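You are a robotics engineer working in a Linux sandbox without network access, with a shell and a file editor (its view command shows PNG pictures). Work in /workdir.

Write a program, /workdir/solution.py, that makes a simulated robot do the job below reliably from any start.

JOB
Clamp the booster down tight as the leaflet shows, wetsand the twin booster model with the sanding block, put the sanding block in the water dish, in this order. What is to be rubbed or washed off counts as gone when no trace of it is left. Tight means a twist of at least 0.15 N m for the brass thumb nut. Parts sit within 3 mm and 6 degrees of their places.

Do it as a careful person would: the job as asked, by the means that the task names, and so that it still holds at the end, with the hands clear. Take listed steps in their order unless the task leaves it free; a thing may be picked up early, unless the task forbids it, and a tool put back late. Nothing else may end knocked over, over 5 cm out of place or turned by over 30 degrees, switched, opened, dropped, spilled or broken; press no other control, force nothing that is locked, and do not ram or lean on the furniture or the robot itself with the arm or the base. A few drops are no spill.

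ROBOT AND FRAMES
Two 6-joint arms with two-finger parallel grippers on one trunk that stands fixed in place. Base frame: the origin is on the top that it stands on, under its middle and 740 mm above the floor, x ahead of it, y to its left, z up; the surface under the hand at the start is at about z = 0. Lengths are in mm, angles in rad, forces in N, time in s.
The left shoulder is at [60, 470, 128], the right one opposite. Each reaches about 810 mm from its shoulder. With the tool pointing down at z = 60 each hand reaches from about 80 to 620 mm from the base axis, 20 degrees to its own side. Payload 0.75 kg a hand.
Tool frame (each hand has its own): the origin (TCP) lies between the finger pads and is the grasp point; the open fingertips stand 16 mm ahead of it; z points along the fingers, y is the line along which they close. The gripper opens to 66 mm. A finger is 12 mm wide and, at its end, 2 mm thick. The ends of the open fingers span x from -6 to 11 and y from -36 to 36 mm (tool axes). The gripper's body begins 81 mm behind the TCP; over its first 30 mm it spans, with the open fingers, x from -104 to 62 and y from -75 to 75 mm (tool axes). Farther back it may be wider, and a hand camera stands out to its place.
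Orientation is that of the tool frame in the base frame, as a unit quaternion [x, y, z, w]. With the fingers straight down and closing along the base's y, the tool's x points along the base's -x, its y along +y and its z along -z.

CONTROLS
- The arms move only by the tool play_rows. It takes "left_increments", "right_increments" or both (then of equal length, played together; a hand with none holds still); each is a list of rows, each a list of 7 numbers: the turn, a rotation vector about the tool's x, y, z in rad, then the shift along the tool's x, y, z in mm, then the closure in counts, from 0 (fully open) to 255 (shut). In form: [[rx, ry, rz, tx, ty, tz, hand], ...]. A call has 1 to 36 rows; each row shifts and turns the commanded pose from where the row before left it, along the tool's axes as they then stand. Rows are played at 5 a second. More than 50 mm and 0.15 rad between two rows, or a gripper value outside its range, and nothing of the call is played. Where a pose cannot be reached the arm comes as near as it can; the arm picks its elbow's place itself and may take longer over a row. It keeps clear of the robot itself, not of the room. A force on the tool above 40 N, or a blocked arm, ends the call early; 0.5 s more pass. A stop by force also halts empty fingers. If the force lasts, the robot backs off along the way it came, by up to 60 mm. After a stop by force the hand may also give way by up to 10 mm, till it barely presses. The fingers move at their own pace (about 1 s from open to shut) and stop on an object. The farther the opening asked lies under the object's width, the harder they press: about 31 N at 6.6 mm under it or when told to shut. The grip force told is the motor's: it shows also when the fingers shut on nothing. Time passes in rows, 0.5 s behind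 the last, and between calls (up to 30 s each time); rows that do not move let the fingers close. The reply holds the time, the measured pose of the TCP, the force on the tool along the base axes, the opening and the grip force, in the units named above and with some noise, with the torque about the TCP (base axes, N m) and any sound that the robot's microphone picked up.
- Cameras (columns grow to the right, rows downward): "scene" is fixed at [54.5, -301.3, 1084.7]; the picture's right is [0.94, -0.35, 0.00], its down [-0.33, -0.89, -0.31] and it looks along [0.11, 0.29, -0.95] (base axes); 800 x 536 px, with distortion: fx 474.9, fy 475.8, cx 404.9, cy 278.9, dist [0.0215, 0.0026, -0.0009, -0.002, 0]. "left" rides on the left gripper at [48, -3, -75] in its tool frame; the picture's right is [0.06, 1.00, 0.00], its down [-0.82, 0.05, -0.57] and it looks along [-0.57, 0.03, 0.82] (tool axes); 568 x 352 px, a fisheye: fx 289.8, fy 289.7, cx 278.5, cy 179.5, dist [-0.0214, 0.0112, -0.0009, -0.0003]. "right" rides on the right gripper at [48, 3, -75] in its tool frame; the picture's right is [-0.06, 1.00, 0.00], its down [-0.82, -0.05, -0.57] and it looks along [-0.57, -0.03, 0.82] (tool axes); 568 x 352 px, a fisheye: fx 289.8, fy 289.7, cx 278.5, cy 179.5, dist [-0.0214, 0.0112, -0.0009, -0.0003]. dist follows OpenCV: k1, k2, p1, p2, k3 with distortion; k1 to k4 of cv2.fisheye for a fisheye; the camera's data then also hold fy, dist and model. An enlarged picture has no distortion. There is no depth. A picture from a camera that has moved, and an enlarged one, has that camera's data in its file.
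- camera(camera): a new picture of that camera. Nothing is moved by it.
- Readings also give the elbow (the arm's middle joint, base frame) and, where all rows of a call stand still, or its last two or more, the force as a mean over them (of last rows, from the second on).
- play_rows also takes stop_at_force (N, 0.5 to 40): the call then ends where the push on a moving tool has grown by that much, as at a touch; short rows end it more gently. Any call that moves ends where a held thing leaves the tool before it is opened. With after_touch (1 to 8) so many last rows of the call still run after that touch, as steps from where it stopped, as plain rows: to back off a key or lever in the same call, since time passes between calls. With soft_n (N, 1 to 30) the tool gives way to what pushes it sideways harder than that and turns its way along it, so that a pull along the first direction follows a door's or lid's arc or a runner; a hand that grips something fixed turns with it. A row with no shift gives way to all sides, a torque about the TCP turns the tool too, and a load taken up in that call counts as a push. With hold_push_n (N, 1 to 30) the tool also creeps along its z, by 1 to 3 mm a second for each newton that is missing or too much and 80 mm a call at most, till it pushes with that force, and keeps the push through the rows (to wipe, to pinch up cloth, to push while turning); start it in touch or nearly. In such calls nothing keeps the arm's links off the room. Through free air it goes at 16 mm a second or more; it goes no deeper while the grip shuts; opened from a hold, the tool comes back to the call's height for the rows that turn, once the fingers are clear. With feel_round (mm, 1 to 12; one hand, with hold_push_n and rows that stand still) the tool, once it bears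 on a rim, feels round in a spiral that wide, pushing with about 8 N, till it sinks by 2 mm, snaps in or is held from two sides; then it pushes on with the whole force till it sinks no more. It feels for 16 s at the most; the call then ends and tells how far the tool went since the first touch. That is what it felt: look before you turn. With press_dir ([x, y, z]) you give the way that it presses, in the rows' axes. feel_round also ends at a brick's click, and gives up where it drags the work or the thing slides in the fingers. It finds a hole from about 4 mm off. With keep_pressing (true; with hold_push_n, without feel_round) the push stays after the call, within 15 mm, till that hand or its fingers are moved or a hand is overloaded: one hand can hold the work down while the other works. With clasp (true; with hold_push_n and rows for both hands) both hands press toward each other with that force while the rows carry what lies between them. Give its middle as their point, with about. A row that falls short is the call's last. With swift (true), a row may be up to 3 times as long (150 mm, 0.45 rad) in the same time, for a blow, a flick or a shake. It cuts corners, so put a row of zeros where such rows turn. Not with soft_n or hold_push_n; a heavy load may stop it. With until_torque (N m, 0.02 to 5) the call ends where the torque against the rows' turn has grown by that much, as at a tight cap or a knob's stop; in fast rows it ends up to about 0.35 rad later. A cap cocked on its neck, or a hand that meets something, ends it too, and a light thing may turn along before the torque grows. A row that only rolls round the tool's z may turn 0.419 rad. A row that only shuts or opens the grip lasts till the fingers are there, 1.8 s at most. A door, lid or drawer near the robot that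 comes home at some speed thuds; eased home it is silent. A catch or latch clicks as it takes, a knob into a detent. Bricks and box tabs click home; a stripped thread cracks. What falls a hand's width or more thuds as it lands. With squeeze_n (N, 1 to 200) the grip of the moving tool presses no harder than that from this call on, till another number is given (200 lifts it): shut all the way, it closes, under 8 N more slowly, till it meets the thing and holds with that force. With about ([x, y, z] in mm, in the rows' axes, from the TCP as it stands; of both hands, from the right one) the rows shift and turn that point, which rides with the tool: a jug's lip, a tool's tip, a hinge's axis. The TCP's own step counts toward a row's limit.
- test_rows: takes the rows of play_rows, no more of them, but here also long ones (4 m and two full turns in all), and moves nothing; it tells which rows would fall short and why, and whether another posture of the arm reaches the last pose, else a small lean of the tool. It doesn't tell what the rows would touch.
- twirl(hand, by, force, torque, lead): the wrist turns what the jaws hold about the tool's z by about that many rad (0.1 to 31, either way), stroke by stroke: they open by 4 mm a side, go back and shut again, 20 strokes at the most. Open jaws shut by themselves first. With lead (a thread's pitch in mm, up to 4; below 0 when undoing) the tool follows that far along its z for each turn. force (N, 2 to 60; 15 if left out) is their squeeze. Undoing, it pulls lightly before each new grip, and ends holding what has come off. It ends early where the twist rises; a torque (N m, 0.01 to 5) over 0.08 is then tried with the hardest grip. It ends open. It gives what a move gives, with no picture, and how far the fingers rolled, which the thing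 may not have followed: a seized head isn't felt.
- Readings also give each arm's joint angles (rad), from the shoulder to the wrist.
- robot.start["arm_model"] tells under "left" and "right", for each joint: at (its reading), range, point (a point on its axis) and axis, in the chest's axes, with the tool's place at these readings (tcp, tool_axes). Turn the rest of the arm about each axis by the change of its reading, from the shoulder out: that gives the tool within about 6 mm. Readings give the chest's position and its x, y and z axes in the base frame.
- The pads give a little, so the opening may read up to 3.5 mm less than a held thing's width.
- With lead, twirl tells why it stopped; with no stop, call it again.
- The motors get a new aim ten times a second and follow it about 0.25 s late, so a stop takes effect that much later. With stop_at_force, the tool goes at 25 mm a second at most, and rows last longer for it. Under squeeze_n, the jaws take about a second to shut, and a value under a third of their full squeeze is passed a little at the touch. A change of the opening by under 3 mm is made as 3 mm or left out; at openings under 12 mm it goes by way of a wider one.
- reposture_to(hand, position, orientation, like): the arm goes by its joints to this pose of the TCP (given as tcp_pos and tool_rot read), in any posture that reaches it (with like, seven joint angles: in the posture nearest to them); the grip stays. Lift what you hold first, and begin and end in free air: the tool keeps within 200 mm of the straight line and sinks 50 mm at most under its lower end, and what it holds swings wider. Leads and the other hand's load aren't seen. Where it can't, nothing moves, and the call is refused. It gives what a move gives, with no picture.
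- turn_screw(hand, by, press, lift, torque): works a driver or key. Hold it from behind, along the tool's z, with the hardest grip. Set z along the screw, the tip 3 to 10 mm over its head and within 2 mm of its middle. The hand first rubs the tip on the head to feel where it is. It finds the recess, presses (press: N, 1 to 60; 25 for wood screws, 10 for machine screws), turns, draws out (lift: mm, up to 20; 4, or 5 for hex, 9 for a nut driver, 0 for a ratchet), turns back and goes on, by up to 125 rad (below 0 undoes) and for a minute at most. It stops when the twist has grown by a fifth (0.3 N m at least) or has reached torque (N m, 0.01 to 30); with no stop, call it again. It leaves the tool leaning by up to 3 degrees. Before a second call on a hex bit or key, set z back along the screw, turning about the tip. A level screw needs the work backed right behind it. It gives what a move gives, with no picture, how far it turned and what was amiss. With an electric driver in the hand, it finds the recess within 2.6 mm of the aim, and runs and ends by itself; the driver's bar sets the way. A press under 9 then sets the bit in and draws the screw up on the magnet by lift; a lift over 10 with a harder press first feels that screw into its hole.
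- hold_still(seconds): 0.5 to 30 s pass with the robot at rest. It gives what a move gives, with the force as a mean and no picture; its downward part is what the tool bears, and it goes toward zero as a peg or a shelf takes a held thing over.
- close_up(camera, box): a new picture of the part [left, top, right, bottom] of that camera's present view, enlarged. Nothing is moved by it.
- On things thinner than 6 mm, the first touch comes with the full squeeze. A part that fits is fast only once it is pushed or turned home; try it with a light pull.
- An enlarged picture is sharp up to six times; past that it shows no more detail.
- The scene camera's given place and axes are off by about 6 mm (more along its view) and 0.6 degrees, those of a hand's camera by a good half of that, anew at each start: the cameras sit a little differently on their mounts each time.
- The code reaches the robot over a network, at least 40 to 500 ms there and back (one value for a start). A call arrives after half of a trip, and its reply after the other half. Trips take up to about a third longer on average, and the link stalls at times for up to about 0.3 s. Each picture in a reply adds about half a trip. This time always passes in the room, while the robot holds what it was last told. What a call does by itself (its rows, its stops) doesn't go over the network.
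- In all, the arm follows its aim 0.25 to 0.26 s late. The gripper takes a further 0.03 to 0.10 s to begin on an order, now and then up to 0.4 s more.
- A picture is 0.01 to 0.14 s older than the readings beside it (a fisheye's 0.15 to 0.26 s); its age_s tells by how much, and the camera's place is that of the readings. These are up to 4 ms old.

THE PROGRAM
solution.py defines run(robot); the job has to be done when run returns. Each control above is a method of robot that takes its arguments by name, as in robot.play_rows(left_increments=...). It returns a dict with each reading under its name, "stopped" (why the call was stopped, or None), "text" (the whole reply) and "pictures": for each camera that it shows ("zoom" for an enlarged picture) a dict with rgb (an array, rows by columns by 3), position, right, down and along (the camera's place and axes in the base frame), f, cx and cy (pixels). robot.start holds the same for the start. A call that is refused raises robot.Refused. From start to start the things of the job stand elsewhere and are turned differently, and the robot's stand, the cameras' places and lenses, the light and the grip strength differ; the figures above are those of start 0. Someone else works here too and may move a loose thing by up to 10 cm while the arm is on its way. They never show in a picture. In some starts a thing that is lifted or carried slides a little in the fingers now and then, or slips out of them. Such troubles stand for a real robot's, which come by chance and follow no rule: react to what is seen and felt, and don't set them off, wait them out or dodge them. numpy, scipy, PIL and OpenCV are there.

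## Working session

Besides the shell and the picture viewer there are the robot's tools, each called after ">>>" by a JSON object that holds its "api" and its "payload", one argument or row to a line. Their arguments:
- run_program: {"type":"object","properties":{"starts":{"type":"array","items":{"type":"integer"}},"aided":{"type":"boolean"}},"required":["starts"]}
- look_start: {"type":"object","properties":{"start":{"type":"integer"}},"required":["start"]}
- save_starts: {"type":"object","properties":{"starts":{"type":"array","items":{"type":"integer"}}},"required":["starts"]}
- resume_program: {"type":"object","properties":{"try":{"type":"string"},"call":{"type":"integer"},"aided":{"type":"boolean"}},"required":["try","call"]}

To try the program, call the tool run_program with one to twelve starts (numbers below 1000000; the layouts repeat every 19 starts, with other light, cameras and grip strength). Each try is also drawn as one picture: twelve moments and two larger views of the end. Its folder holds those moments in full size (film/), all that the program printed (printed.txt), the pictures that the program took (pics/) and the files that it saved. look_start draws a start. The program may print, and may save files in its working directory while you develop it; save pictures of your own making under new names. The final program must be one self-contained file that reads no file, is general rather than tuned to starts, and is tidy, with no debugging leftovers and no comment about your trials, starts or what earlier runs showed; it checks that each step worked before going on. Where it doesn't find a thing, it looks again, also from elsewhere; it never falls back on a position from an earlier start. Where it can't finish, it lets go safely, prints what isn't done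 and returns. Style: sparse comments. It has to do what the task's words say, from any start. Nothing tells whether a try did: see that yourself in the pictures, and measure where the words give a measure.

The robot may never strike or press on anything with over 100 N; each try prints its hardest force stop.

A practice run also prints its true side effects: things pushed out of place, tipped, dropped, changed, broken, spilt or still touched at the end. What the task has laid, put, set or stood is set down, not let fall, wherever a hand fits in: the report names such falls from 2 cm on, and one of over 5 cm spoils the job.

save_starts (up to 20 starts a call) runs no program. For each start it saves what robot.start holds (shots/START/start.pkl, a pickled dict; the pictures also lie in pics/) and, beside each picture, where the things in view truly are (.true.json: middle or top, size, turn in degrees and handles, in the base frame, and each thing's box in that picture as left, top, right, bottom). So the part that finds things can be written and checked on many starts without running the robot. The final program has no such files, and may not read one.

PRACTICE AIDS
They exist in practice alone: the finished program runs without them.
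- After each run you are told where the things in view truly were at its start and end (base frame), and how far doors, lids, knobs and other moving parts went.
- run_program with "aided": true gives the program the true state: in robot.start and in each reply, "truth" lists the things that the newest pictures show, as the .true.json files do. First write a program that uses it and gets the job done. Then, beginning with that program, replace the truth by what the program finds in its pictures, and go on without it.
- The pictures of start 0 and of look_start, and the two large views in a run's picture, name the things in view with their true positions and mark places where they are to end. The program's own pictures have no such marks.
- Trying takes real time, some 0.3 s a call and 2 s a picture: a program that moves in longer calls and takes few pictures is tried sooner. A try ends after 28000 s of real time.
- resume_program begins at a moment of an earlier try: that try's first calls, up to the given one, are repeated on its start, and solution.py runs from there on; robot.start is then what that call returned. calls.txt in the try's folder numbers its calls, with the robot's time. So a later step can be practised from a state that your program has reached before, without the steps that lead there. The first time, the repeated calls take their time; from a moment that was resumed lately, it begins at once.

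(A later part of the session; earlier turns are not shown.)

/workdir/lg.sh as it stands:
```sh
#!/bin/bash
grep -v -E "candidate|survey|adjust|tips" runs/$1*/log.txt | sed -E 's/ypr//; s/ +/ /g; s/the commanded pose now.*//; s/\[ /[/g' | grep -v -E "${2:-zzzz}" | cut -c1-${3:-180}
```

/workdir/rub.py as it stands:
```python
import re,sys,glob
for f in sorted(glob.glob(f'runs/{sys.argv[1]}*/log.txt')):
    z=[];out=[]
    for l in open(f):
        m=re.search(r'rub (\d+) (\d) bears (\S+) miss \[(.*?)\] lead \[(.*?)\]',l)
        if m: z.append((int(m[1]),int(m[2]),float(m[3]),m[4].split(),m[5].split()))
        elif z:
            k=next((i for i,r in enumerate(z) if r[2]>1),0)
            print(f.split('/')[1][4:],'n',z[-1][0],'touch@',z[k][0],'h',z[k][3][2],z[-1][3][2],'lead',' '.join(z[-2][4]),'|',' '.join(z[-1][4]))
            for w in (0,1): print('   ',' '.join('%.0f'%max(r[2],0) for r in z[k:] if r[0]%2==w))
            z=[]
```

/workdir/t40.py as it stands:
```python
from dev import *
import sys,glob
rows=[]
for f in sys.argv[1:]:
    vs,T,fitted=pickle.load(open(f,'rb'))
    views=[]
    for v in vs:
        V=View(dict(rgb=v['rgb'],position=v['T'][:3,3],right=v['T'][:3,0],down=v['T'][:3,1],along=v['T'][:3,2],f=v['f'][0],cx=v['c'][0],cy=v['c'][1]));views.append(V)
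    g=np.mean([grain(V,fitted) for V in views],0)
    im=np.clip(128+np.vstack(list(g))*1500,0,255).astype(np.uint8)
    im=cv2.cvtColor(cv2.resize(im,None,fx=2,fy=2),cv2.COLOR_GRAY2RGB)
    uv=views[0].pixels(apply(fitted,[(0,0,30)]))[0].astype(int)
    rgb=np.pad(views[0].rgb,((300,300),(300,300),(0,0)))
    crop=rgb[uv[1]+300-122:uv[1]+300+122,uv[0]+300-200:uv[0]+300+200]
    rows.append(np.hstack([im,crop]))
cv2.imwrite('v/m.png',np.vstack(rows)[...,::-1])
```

View /workdir/v/m.png

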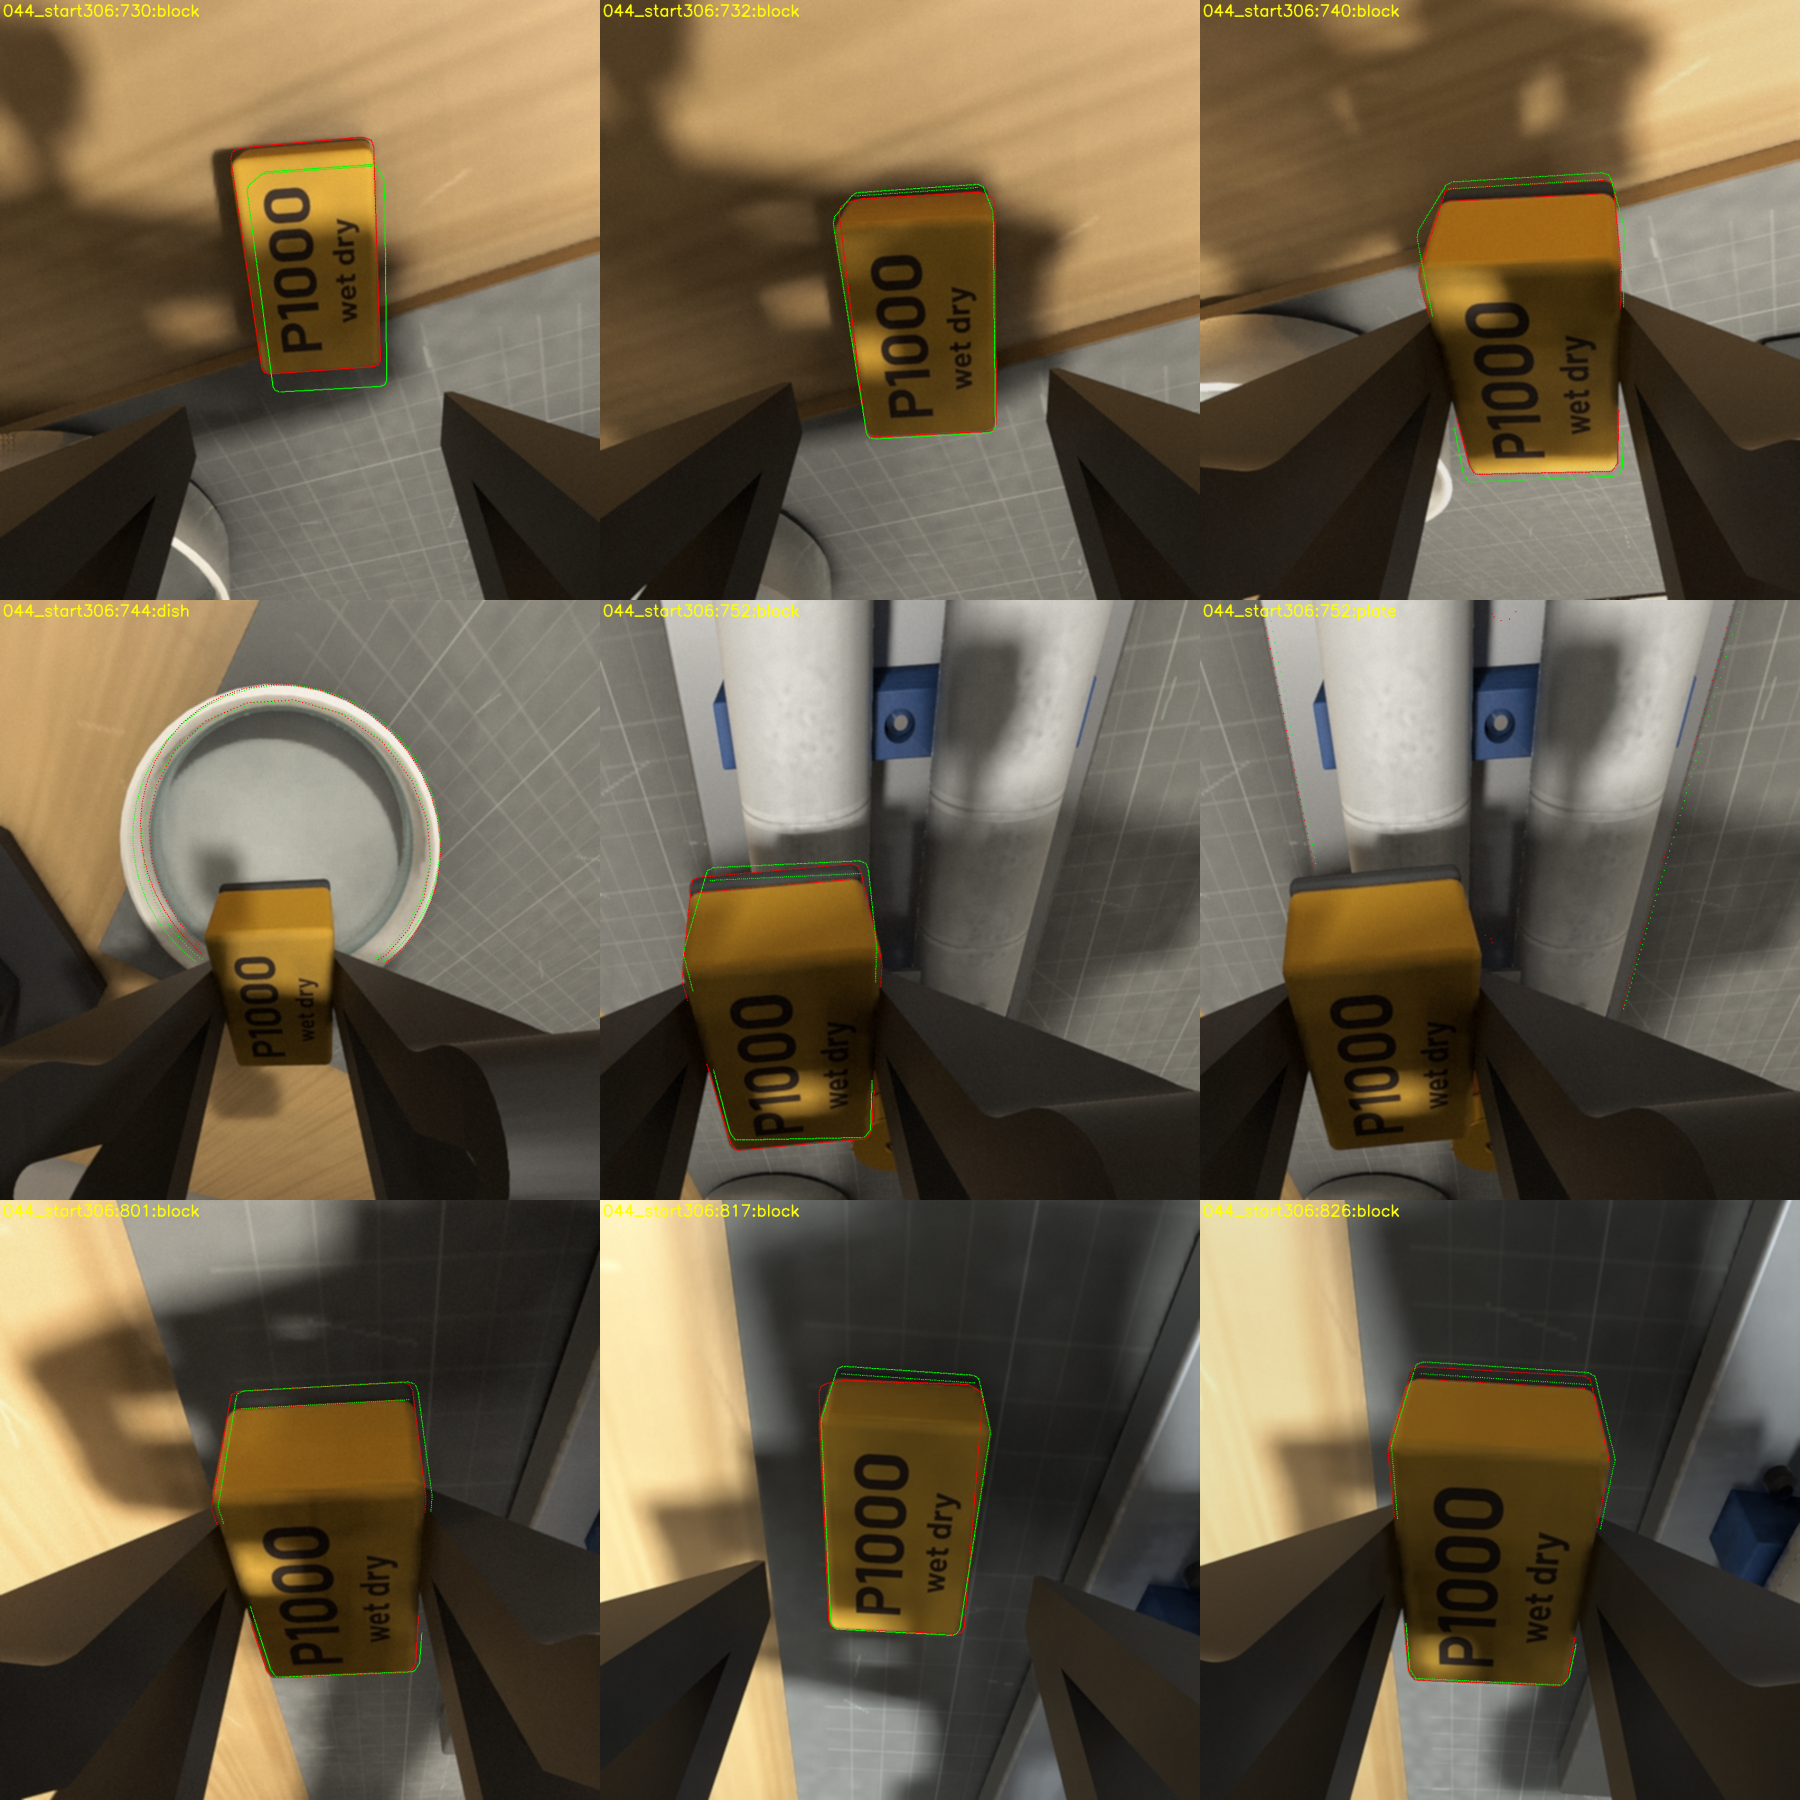

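```bash
cd /workdir && python t40.py runs/044_start305/snap_* runs/044_start312/snap_* runs/044_start308/snap_*; for s in 305 312 308 311; do grep -E "specks|traces" runs/044_start$s/log.txt; done; grep -h "fit dish" runs/044_*/log.txt | awk '{print $4}' | cut -d/ -f1 | sort -n | tr '\n' ' '
```

```text
[899] specks [[0.32, 0.32, 0.32, 0.01, 0.24], [0.25, 0.24, 0.21, 0.22, 0.19]]
[899] traces [[28.0, 24.0, 8.0, 5.0, 8.0], [19.0, 15.0, 8.0, 12.0, 8.0]]
[813] specks [[0.06, 0.17, 0.14, 0.24, 0.16], [0.14, 0.05, 0.05, 0.05, 0.06]]
[813] traces [[17.0, 12.0, 11.0, 3.0, 5.0], [9.0, 13.0, 18.0, 13.0, 34.0]]
[866] specks [[0.15, 0.24, 0.48, 0.53, 0.26], [0.24, 0.42, 0.47, 0.69, 0.26]]
[866] traces [[47.0, 7.0, 7.0, 15.0, 20.0], [11.0, 12.0, 8.0, 12.0, 27.0]]
[947] specks [[0.15, 0.24, 0.48, 0.53, 0.26], [0.24, 0.42, 0.47, 0.69, 0.26]]
[947] traces [[13.0, 6.0, 4.0, 18.0, 17.0], [22.0, 9.0, 9.0, 11.0, 16.0]]
[809] specks [[0.26, 0.24, 0.2, 0.13, 0.06], [0.38, 0.25, 0.25, 0.2, 0.13]]
[809] traces [[7.0, 9.0, 6.0, 9.0, 10.0], [20.0, 24.0, 14.0, 16.0, 25.0]]
0.44 0.58 0.63 0.63 0.63 0.64 0.64 0.65 0.65 0.65 0.66 0.66 0.66 0.66 0.66 0.66 0.66 0.66 0.66 0.67 0.67 0.67 0.68 0.68 0.68 0.68 0.68 0.68 0.68 0.68 0.68 0.68 0.68 0.68 0.68 0.68 0.68 0.69 0.69 0.69 0.69 0.69 0.69 0.69 0.69 0.69 0.69 0.69 0.69 0.69 0.69 0.69 0.69 0.69 0.69 0.69 0.69 0.70 
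```

View /workdir/v/m.png

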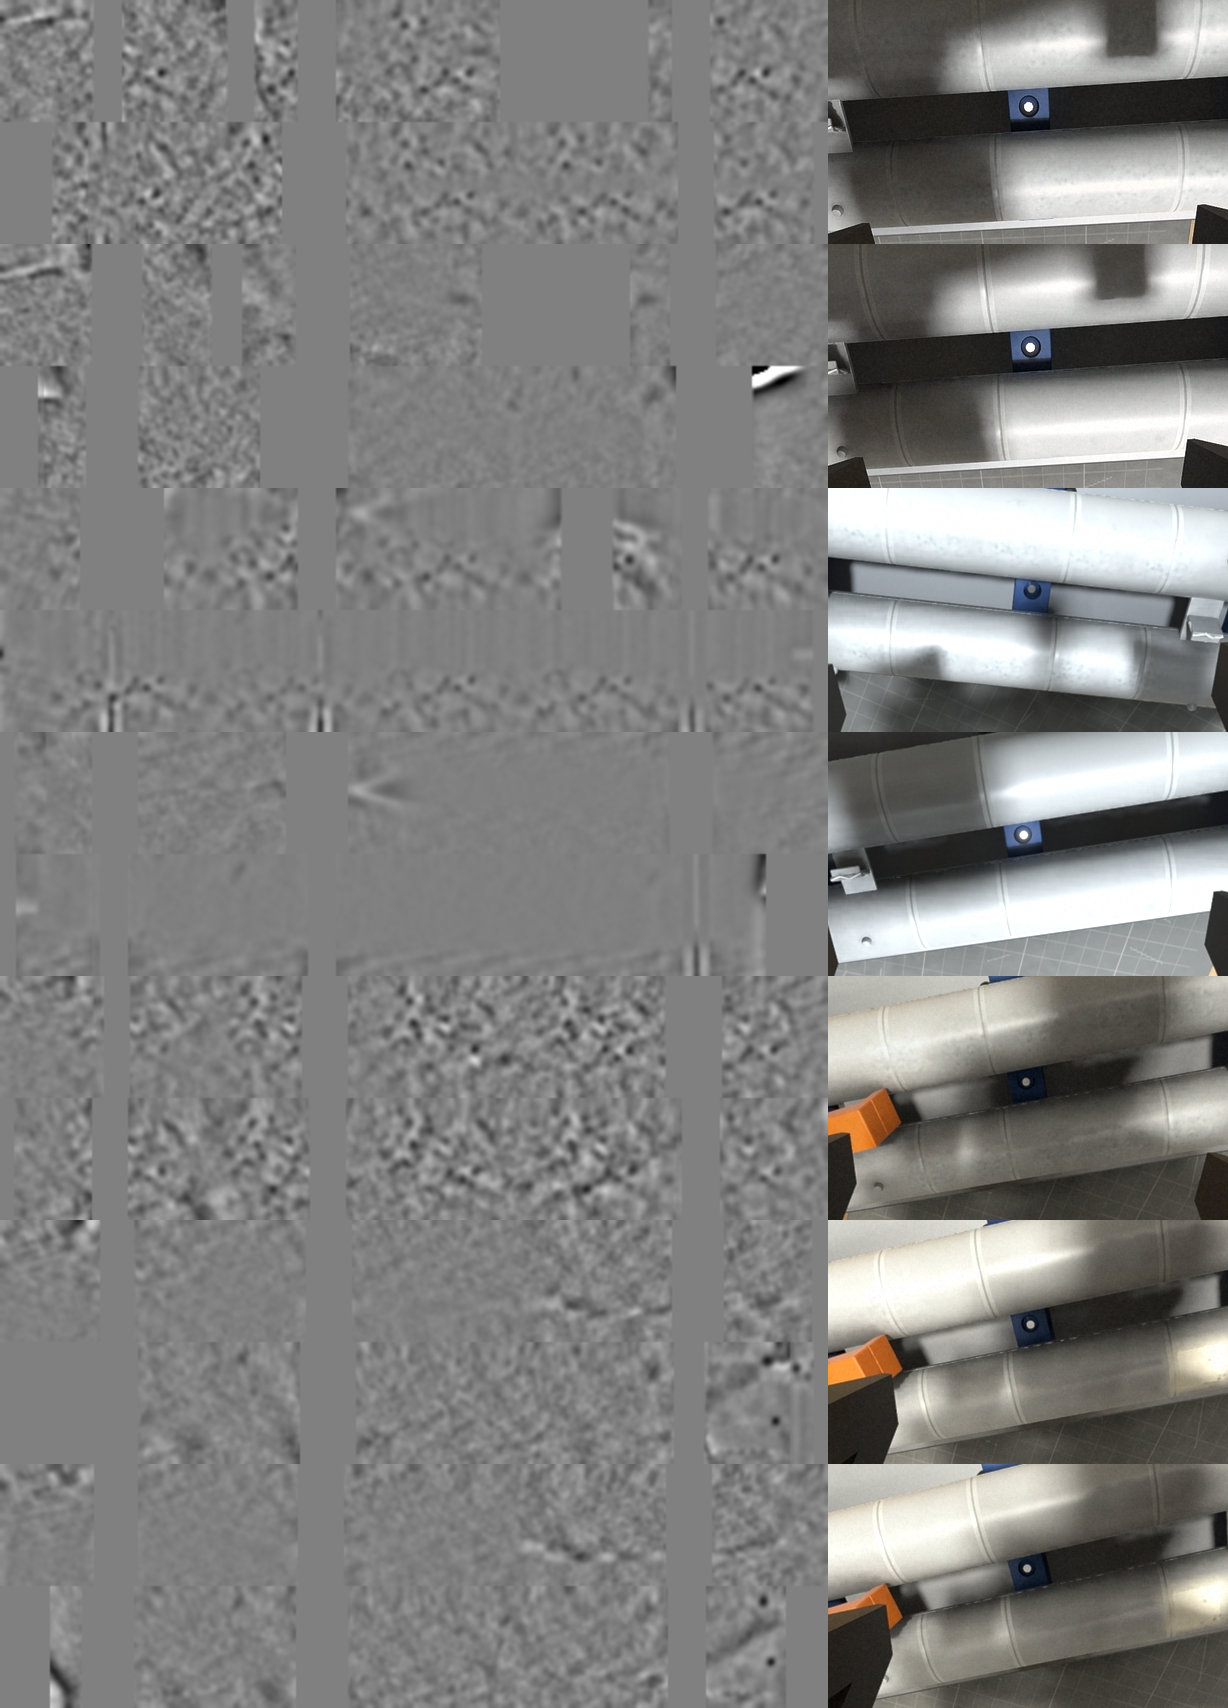

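```bash
cd /workdir && python rub.py 044_start308; python rub.py 044_start314; ./lg.sh 044_start308 "settle|rose|opened|resync|rub" 200 | awk -F'[][]' '$2>=580' | grep -E "plate|booster|hold|direct|CHECK" | head -50
```

```text
start308 n 41 touch@ 19 h -3. -2.7 lead -2.7 -0.2 -0.5 | 3.9 0.2 1.8
    1 1 2 1 2 2 2 3 3 3 3
    2 1 3 2 3 2 2 3 2 3 2 2
start308 n 59 touch@ 21 h -1.5 2.4 lead -4.8 -0.8 -4.3 | 4.8 -1.3 -7.1
    1 2 2 2 2 3 3 3 3 2 2 2 3 3 3 3 3 4 4
    1 1 2 2 1 1 1 1 2 0 0 1 0 1 1 1 2 2 2 2
start308 n 34 touch@ 11 h -3. -1.8 lead 2.2 -0.2 1.5 | -3.2 -1.5 -1.2
    0 1 2 2 2 3 3 4 2 3 3 3
    1 1 2 2 2 2 2 2 2 2 2 2
start308 n 40 touch@ 11 h -3.7 -2.3 lead 0.8 2.3 0.5 | -4.7 -0.4 -4.4
    0 0 1 1 1 2 2 3 2 3 3 3 3 4 3
    3 4 1 4 4 4 5 0 4 6 0 3 0 3 1
start308 n 27 touch@ 18 h -2.5 -1.8 lead -10.5 -3.4 -2.1 | 0.4 0.6 0.9
    1 2 2 3 3
    2 2 2 2 2
start314 n 40 touch@ 17 h -3. -1.6 lead 3.9 -1.1 3.4 | -4.2 -1.5 -1.7
    0 0 2 2 2 2 3 2 3 2 4 4
    3 1 1 1 3 3 3 1 3 2 3 4
start314 n 44 touch@ 15 h -2.9 -2.4 lead 1.7 -0.6 1.4 | -5. -0.1 -0.3
    0 0 1 2 3 3 4 3 3 4 2 4 3 4 4
    3 3 2 2 2 3 2 2 2 3 3 2 2 3 2
start314 n 39 touch@ 17 h -1.8 -0.5 lead -4. -1.2 -4.3 | 1.4 -0.2 -0.2
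    0 1 1 3 3 2 3 3 3 4 3
    2 1 6 4 3 2 1 2 1 3 2 3
start314 n 48 touch@ 9 h -3.2 8.2 lead 6.4 3.8 -1. | -2. -6.7 -12.2
    0 1 1 2 1 3 2 3 2 1 1 1 1 1 2 2 1 2 1 2
    3 0 2 0 2 3 0 0 3 0 1 0 0 0 2 0 2 1 4 3
start314 n 44 touch@ 11 h -6.7 5. lead -0.1 -0.7 -0. | -6.5 -1.4 -3.9
    0 0 1 2 2 2 3 2 2 1 2 2 2 1 1 0 1
    2 4 3 1 2 0 0 0 0 0 0 0 0 0 0 0 0
start314 n 23 touch@ 7 h -4.9 -4.2 lead -2.3 -0.7 2.6 | 8.4 4.7 6.4
    0 0 0 1 1 2 3 3
    2 1 2 3 2 3 4 2 3
start314 n 28 touch@ 11 h -6. -2.5 lead 2.7 2.8 7.7 | -3.9 0.5 2.
    0 0 0 0 0 1 3 2 2
    2 2 3 2 2 2 3 3 2
[585] fit booster 0.52/0.69 [214.7 13.9 37.1] [29.4 -0.4 2.3] moved [2. 3.2 5.1]
[587] direct block right 0 0.6484371128350928
[605] fit block 0.81/0.76 hold [-3.2 -0.5 2.9 1.9 -2.3 0.8]
[609] fit block 0.88/0.76 hold [-3.2 -0.5 3. 1.8 -2.2 0.9]
[617] fit block 0.80/0.76 hold [-3.2 -0.5 3. 1.9 -2.2 0.8]
[617] fit plate 0.76/0.13 [231.6 20.3 6.9] [29. -0.5 -0. ] moved [18.6 9.6 1.8]
[661] CHECKPOINT zone t 1227.5 cpu 78
[662] fit block 0.81/0.77 hold [-3. -0. 2.9 0.4 -1.4 0.3]
[666] fit block 0.87/0.77 hold [-3.1 -0.1 3.1 0.4 -1.3 0.4]
[674] fit block 0.80/0.76 hold [-3. -0.1 3. 0.4 -1.3 0.4]
[674] fit plate 0.81/0.12 [231.3 19.5 8.2] [29.2 -0.5 -0. ] moved [-0.3 -0.8 1.4]
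[736] CHECKPOINT zone t 1478.4 cpu 80
[737] fit block 0.82/0.76 hold [-4.7 0.1 -0.6 -0.1 -0.8 0.3]
[741] fit block 0.90/0.77 hold [-4.8 0.1 -0.5 -0.2 -1. 0.3]
[749] fit block 0.80/0.76 hold [-4.6 0. -0.6 -0.2 -0.9 0.4]
[749] fit plate 0.79/0.13 [231. 23.6 6.7] [30.6 0.2 -0.1] moved [-0.3 4.1 -1.5]
[786] CHECKPOINT zone t 1632.5 cpu 82
[787] fit block 0.80/0.77 hold [-4.5 0. -0.5 -0.2 -0.2 0.3]
[791] fit block 0.91/0.77 hold [-4.6 0.1 -0.4 -0.2 -0.1 0.3]
[799] fit block 0.83/0.77 hold [-4.5 -0. -0.5 -0.1 -0.3 0.4]
[799] fit plate 0.72/0.14 [229.4 22.4 8.4] [29.4 -0.5 -0. ] moved [-1.6 -1.1 1.6]
[842] CHECKPOINT zone t 1817.5 cpu 84
[843] fit block 0.83/0.77 hold [-4.8 0. 0.5 -0.3 -0.5 0.9]
[847] fit block 0.92/0.77 hold [-4.5 0. 1.7 -0.2 1.1 0.4]
[850] r {'hold_push_n': 2} at [211.1 -313. 43. ] f [-0.8, 1.2, 2.8] gap 25.8 
[864] fit booster 0.49/0.68 [217.5 21. 38. ] [30.2 -1.1 3.2] moved [-11.6 -1.3 2.7]
[866] direct block right -10 1.6666666666666667
[883] fit block 0.93/0.79 hold [-2.3 0.1 3.6 -0.3 -0.1 0.1]
[885] fit block 0.93/0.79 hold [-2.3 0.1 3.6 -0.3 -0.2 0.1]
[893] fit block 0.86/0.79 hold [-2.3 0.1 3.5 -0.4 -0.3 0.1]
[893] fit plate 0.80/0.14 [223.7 20.4 7.2] [29.7 -0.8 0. ] moved [-5.7 -2. -1.2]
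[923] CHECKPOINT zone t 1983.1 cpu 91
[924] fit block 0.84/0.79 hold [-2.4 0. 3.4 -0.2 -0.4 0.2]
[928] fit block 0.92/0.79 hold [-1.9 -0. 5.1 0. 0.9 0.3]
[931] r {'hold_push_n': 2} at [205.6 -311.7 45.6] f [-0.1, 0.9, 3.2] gap 25.8 
[945] fit booster 0.49/0.68 [214.6 15.9 38.2] [30.9 0.5 2.8] moved [-8.8 -4.3 4.1]
[947] CHECKPOINT sanding t 2016.6 cpu 94
[947] CHECKPOINT putting the block in the dish t 2016.6 cpu 94
```

```bash
cd /workdir && wc -l src/*.py && cat src/a_geom.py src/b_shapes.py
```

```text
   190 src/a_geom.py
   108 src/b_shapes.py
    41 src/base0.py
   156 src/c_vision.py
   121 src/d_search.py
    77 src/e_kin.py
   223 src/f_hand.py
   306 src/g_world.py
   263 src/h_cell.py
   225 src/i_handling.py
   173 src/j_job.py
   181 src/k_sanding.py
    32 src/x0.py
    61 src/y_dbg.py
    40 src/z_main.py
  2197 total
"""Assembles the sanding cradle, wet-sands the twin booster and leaves the block in the water dish."""
import contextlib
import functools
import itertools

import cv2
import numpy as np
from scipy import ndimage
from scipy.optimize import least_squares
from scipy.spatial import ConvexHull
from scipy.spatial.transform import Rotation

DEG = np.pi / 180
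EX, EY, EZ = np.eye(3)


# ---------------------------------------------------------------- poses (4 x 4, mm)

def rot(vec):
    return Rotation.from_rotvec(np.array(vec, float)).as_matrix()


def rotvec(R):
    return Rotation.from_matrix(R[:3, :3]).as_rotvec()


def pose(p=(0, 0, 0), R=None):
    T = np.eye(4)
    T[:3, 3] = p
    if R is not None:
        T[:3, :3] = R
    return T


def shift(x=0.0, y=0.0, z=0.0):
    return pose((x, y, z))


def turn(axis, angle):
    return pose(R=rot(np.asarray(axis) * angle))


def inv(T):
    return pose(-T[:3, :3].T @ T[:3, 3], T[:3, :3].T)


def apply(T, P):
    return np.asarray(P, float) @ T[:3, :3].T + T[:3, 3]


def norm(v):
    return np.linalg.norm(v, axis=-1)


def unit(v):
    return v / np.maximum(norm(v), 1e-9)[..., None]


def moved(T, d):
    return pose(T[:3, 3] + d, T[:3, :3])


def nudged(T, x):
    """T shifted by x[:3] and turned about its own origin by x[3:], both in the outer axes."""
    return pose(T[:3, 3] + x[:3], rot(x[3:]) @ T[:3, :3])


def offset(T, origin):
    return np.r_[T[:3, 3] - origin[:3, 3], rotvec(T[:3, :3] @ origin[:3, :3].T)]


def between(A, B, count):
    """Evenly spaced poses from A (left out) to B."""
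    return [nudged(A, offset(B, A) * k / count) for k in range(1, count + 1)]


def heading(T):
    return np.arctan2(T[1, 0], T[0, 0])


def slope(v):
    return np.arccos(np.clip(v[2], -1, 1))


def wrap(a, period=2 * np.pi):
    return (a + period / 2) % period - period / 2


# ---------------------------------------------------------------- shapes

class Shape:
    """Edges with their two face normals, for matching, and convex solids, for hiding and clearance."""

    def __init__(self):
        self.rows, self.solids, self.corners = [], [], []

    def edge(self, a, b, n1, n2, weight=1.0):
        """A weight of 0 marks a crease of a round face, seen only as an outline."""
        self.rows.append(np.r_[a, b, unit(np.array(n1, float)), unit(np.array(n2, float)), weight])

    def solid(self, points):
        self.solids.append(np.unique(ConvexHull(points).equations.round(4), axis=0))
        self.corners.append(np.array(points, float))
        return self

    def prism(self, outline, x0, x1, pieces=None, weight=1.0):
        """An anticlockwise outline in (y, z), drawn out along x."""
        pts = [np.array([0.0, y, z]) for y, z in outline]
        normals = [np.cross(b - a, EX) for a, b in zip(pts, pts[1:] + pts[:1])]
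        for i, (a, b) in enumerate(zip(pts, pts[1:] + pts[:1])):
            self.edge(a + x0 * EX, b + x0 * EX, normals[i], -EX, weight)
            self.edge(a + x1 * EX, b + x1 * EX, normals[i], EX, weight)
            sharp = unit(normals[i - 1]) @ unit(normals[i]) < 0.3
            self.edge(a + x0 * EX, a + x1 * EX, normals[i - 1], normals[i], weight * sharp)
        for piece in pieces or [outline]:
            self.solid([(x, y, z) for x in (x0, x1) for y, z in piece])
        return self

    def box(self, x0, x1, y0, y1, z0, z1, weight=1.0):
        return self.prism([(y0, z0), (y1, z0), (y1, z1), (y0, z1)], x0, x1, weight=weight)

    def rounded(self, points):
        """A smooth convex body, seen only by its outline."""
        hull = ConvexHull(points)
        for i, (corners, others) in enumerate(zip(hull.simplices, hull.neighbors)):
            for k, j in enumerate(others):
                if i < j and hull.equations[i, :3] @ hull.equations[j, :3] < 0.9999:
                    self.edge(*hull.points[np.delete(corners, k)], hull.equations[i, :3], hull.equations[j, :3], 0)
        return self.solid(points)

    def lathe(self, profile, at=np.eye(4), sides=32, solid=True):
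        """Rows of (radius, height, edge weight), from bottom to top, turned about the z of `at`."""
        ang = np.arange(sides + 1) * 2 * np.pi / sides
        out = np.c_[np.cos(ang), np.sin(ang), 0 * ang] @ at[:3, :3].T
        mid, up = unit(out[:-1] + out[1:]), at[:3, 2]
        rings = [at[:3, 3] + out * r * (1 + 3.3 / sides ** 2) + up * h for r, h, _ in profile]
        faces = [np.tile(-up, (sides, 1))]
        faces += [mid * (b[1] - a[1]) - up * (b[0] - a[0]) for a, b in zip(profile, profile[1:])]
        faces += [np.tile(up, (sides, 1))]
        for k, i in itertools.product(range(len(profile)), range(sides)):
            self.edge(rings[k][i], rings[k][i + 1], faces[k][i], faces[k + 1][i], profile[k][2])
            if k and profile[k][1] != profile[k - 1][1]:
                self.edge(rings[k - 1][i], rings[k][i], faces[k][i - 1], faces[k][i], 0)
        if solid:
            self.solid(np.vstack([ring[:-1:sides // 8] for ring in rings]))
        return self

    def rim(self, radius, z, facing, weight=2.0):
        """The mouth of a hole on the z axis."""
        ang = np.arange(25) * np.pi / 12
        ring = np.c_[np.cos(ang), np.sin(ang), 0 * ang] * radius * 1.006 + z * EZ
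        for a, b in zip(ring, ring[1:]):
            self.edge(a, b, facing * EZ, facing * EZ, weight)
        return self

    def done(self, gains=(0.6, 1.0, 1.0)):
        """gains: how much brightness and the two colour ratios count at its edges."""
        self.gains = np.array(gains, np.float32)
        table = np.array(self.rows).reshape(-1, 13)
        self.a, self.b, self.n1, self.n2 = (table[:, i:i + 3] for i in (0, 3, 6, 9))
        self.weight = table[:, 12]
        self.points = np.vstack(self.corners)
        self.lo, self.hi = self.points.min(0), self.points.max(0)
        self.centre = (self.lo + self.hi) / 2
        return self

    def hides(self, P, eye, grow=-0.25):
        """Which of the points P this shape hides from the eye (all in its own frame)."""
        hidden = np.zeros(len(P), bool)
        for planes in self.solids:
            f0 = P @ planes[:, :3].T + planes[:, 3] - grow
            f1 = planes[:, :3] @ eye + planes[:, 3] - grow
            t = f0 / np.where(np.abs(f0 - f1) < 1e-9, 1e-9, f0 - f1)
            enter = np.where(f0 > 0, np.where(f1 > 0, 2.0, t), 0.0).max(1)
            leave = np.where((f0 <= 0) & (f1 > 0), t, 1.0).min(1)
            hidden |= enter < leave
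        return hidden

    def distance(self, P):
        """A lower bound of the distance of each point from the shape, negative inside."""
        return np.min([(P @ planes[:, :3].T + planes[:, 3]).max(1) for planes in self.solids], axis=0)

    def seen_edges(self, eye):
        view = eye - self.a
        front1, front2 = (self.n1 * view).sum(1) > 0, (self.n2 * view).sum(1) > 0
        outline = front1 != front2
        keep = outline | (front1 & (self.weight > 0))
        weight = np.where(outline, np.maximum(self.weight, 1.0), self.weight * 0.7)
        return self.a[keep], self.b[keep], weight[keep]


# ---------------------------------------------------------------- the things (origin: middle of the underside)

BOARD_TOP = 8.0
PLATE_TOP = 14.0
DISH_FLOOR = 5.0
STUD_X = 95.0
STUD_TIP = 86.0
PIN_TIP = 34.0
TUBE_Y, TUBE_R = 22.5, 15.0
SEAMS = np.array([-86.8, -46.0, -11.0, 50.0, 96.3])
SADDLE_SEAT, BOOSTER_SEAT, BAR_SEAT, NUT_SEAT = PLATE_TOP, 26.9, 48.5, 70.4
GREY = (1.0, 0.5, 0.5)


def plate_shape():
    s, top = Shape().box(-130, 130, -54.9, 54.9, 0, PLATE_TOP), PLATE_TOP
    signs = list(itertools.product((-1, 1), repeat=2))
    for x in (-STUD_X, 0, STUD_X):
        tip = STUD_TIP if x else PIN_TIP
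        s.lathe([(2.95, top, 1), (2.95, tip - 1, 0), (2.2, tip, 0)], shift(x), 16)
        for a, b in signs:
            s.lathe([(2.9, top, 1), (2.9, top + 4.6, 0), (1.5, top + 6, 0)], shift(x + a * 10.6, b * 33.8), 16)
    for a, b in signs:
        s.lathe([(3.9, top, 1), (3.9, top + 32.5, 0), (2, top + 34.4, 0)], shift(a * 118, b * 22.45), 16)
    return s.done(GREY)


def saddle_shape():
    half = [(42, 0), (42, 20.9), (37, 20.9), (27.8, 11.9), (17.1, 11.9), (7.9, 20.9)]
    outline = half + [(-y, z) for y, z in half[::-1]]
    horn = [(42, 11.9), (42, 20.9), (37, 20.9), (27.8, 11.9)]
    pieces = [[(-42, 0), (42, 0), (42, 11.9), (-42, 11.9)], horn, [(-y, z) for y, z in horn], outline[4:8]]
    return Shape().prism(outline, -7, 7, pieces).rim(3.5, 20.9, 1).rim(3.5, 0, -1).done()


def bar_shape():
    half = [(37.1, 12), (37.1, 0), (42, 0), (42, 22)]
    foot = [(37.1, 0), (42, 0), (42, 12), (37.1, 12)]
    pieces = [[(-42, 12), (42, 12), (42, 22), (-42, 22)], foot, [(-y, z) for y, z in foot]]
    s = Shape().prism(half + [(-y, z) for y, z in half[::-1]], -7, 7, pieces)
    s.box(-6.3, 6.3, 13.5, 31.5, 8.4, 12, 0).box(-6.3, 6.3, -31.5, -13.5, 8.4, 12, 0)
    return s.rim(3.85, 22, 1).rim(3.85, 12, -1).done((1.0, 1.7, 1.4))


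def nut_shape():
    s = Shape().lathe([(6.5, 0, 1), (6.5, 6, 0)]).lathe([(12.9, 6, 0), (13.25, 6.3, 0), (13.25, 15.2, 0), (12.9, 16, 1)])
    return s.rim(3.8, 16, 1).rim(3.3, 0, -1, 1).done()


def booster_shape():
    s = Shape()
    for y in (-TUBE_Y, TUBE_Y):
        s.lathe([(13, -111, 1), (15.1, -107.5, 0), (15.1, 97, 0), (13.2, 111.4, 1)],
                shift(0, y, TUBE_R) @ turn(EY, np.pi / 2))
    for x in (-66, 82):
        for dx in (-6.2, 6.2):
            s.edge((x + dx, -8, 20), (x + dx, 8, 20), EZ, np.sign(dx) * EX, 2)
        s.solid(list(itertools.product((x - 6, x + 6), (-8, 8), (10, 20))))
        s.solid(list(itertools.product((x - 6, x + 6), (-2, 2), (20, 33))))
    return s.done(GREY)


def block_shape():
    half, ways = np.array([22, 13.6]), [(1, 0), (0.707, 0.707), (0, 1)]
    s = Shape().rounded([(*((half - 1.5 + np.multiply(way, radius)) * signs), z) for way in ways
                         for signs in itertools.product((-1, 1), repeat=2) for radius, z in ((1.5, 0), (1.5, 22.5), (0.6, 23.9))])
    ring = np.c_[half * [(1, 1), (-1, 1), (-1, -1), (1, -1)], [4.3] * 4]
    for a, b in zip(ring, np.roll(ring, -1, 0)):
        s.edge(a + 1.5 * unit(b - a), b - 1.5 * unit(b - a), np.cross(b - a, EZ), np.cross(b - a, EZ))
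    return s.done()


def dish_shape():
    s = Shape().lathe([(49, 0, 1), (53.5, 32, 1)], sides=48, solid=False).rim(50.3, 32, 1, 1)
    ring = [rot(EZ * a * DEG) @ EX for a in range(0, 361, 30)]
    for pair in zip(ring, ring[1:]):
        s.solid([way * radius + z * EZ for way in pair for radius, z in ((46, 0), (49, 0), (50.3, 32), (53.5, 32))])
    return s.solid([way * 49 + z * EZ for way in ring[1:] for z in (0, DISH_FLOOR)]).done((1, 1, 1))


@functools.lru_cache
def finger_shape(gap, length=97.0):
    s = Shape()
    for k in (-1, 1):
        tip = np.array([[5, 0, 16], [-5, 0, 16], [-5, 1.7, 16], [5, 1.7, 16]])
        back = tip + np.array([[6.3, 0, -30], [-9.8, 2.7, -30], [-9.8, 13.1, -30], [6.3, 13.1, -30]]) * length / 30
        tip, back = (tip + gap / 2 * EY) * [1, k, 1], (back + gap / 2 * EY) * [1, k, 1]
        normals = [np.cross(tip[(i + 1) % 4] - tip[i], back[i] - tip[i]) for i in range(4)]
        normals = [n * np.sign(n @ (tip[i] - np.vstack([tip, back]).mean(0))) for i, n in enumerate(normals)]
        for i in range(4):
            s.edge(tip[i], tip[(i + 1) % 4], normals[i], EZ, 0)
            s.edge(tip[i], back[i], normals[i - 1], normals[i], 0)
        s.solid(np.vstack([tip, back]))
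    return s.done(GREY)


SHAPES = {
    "plate": plate_shape(),
    "saddle": saddle_shape(),
    "bar": bar_shape(),
    "nut": nut_shape(),
    "booster": booster_shape(),
    "block": block_shape(),
    "dish": dish_shape(),
    "board": Shape().box(-400, 400, -160, 160, 0, BOARD_TOP).done(),
}
```

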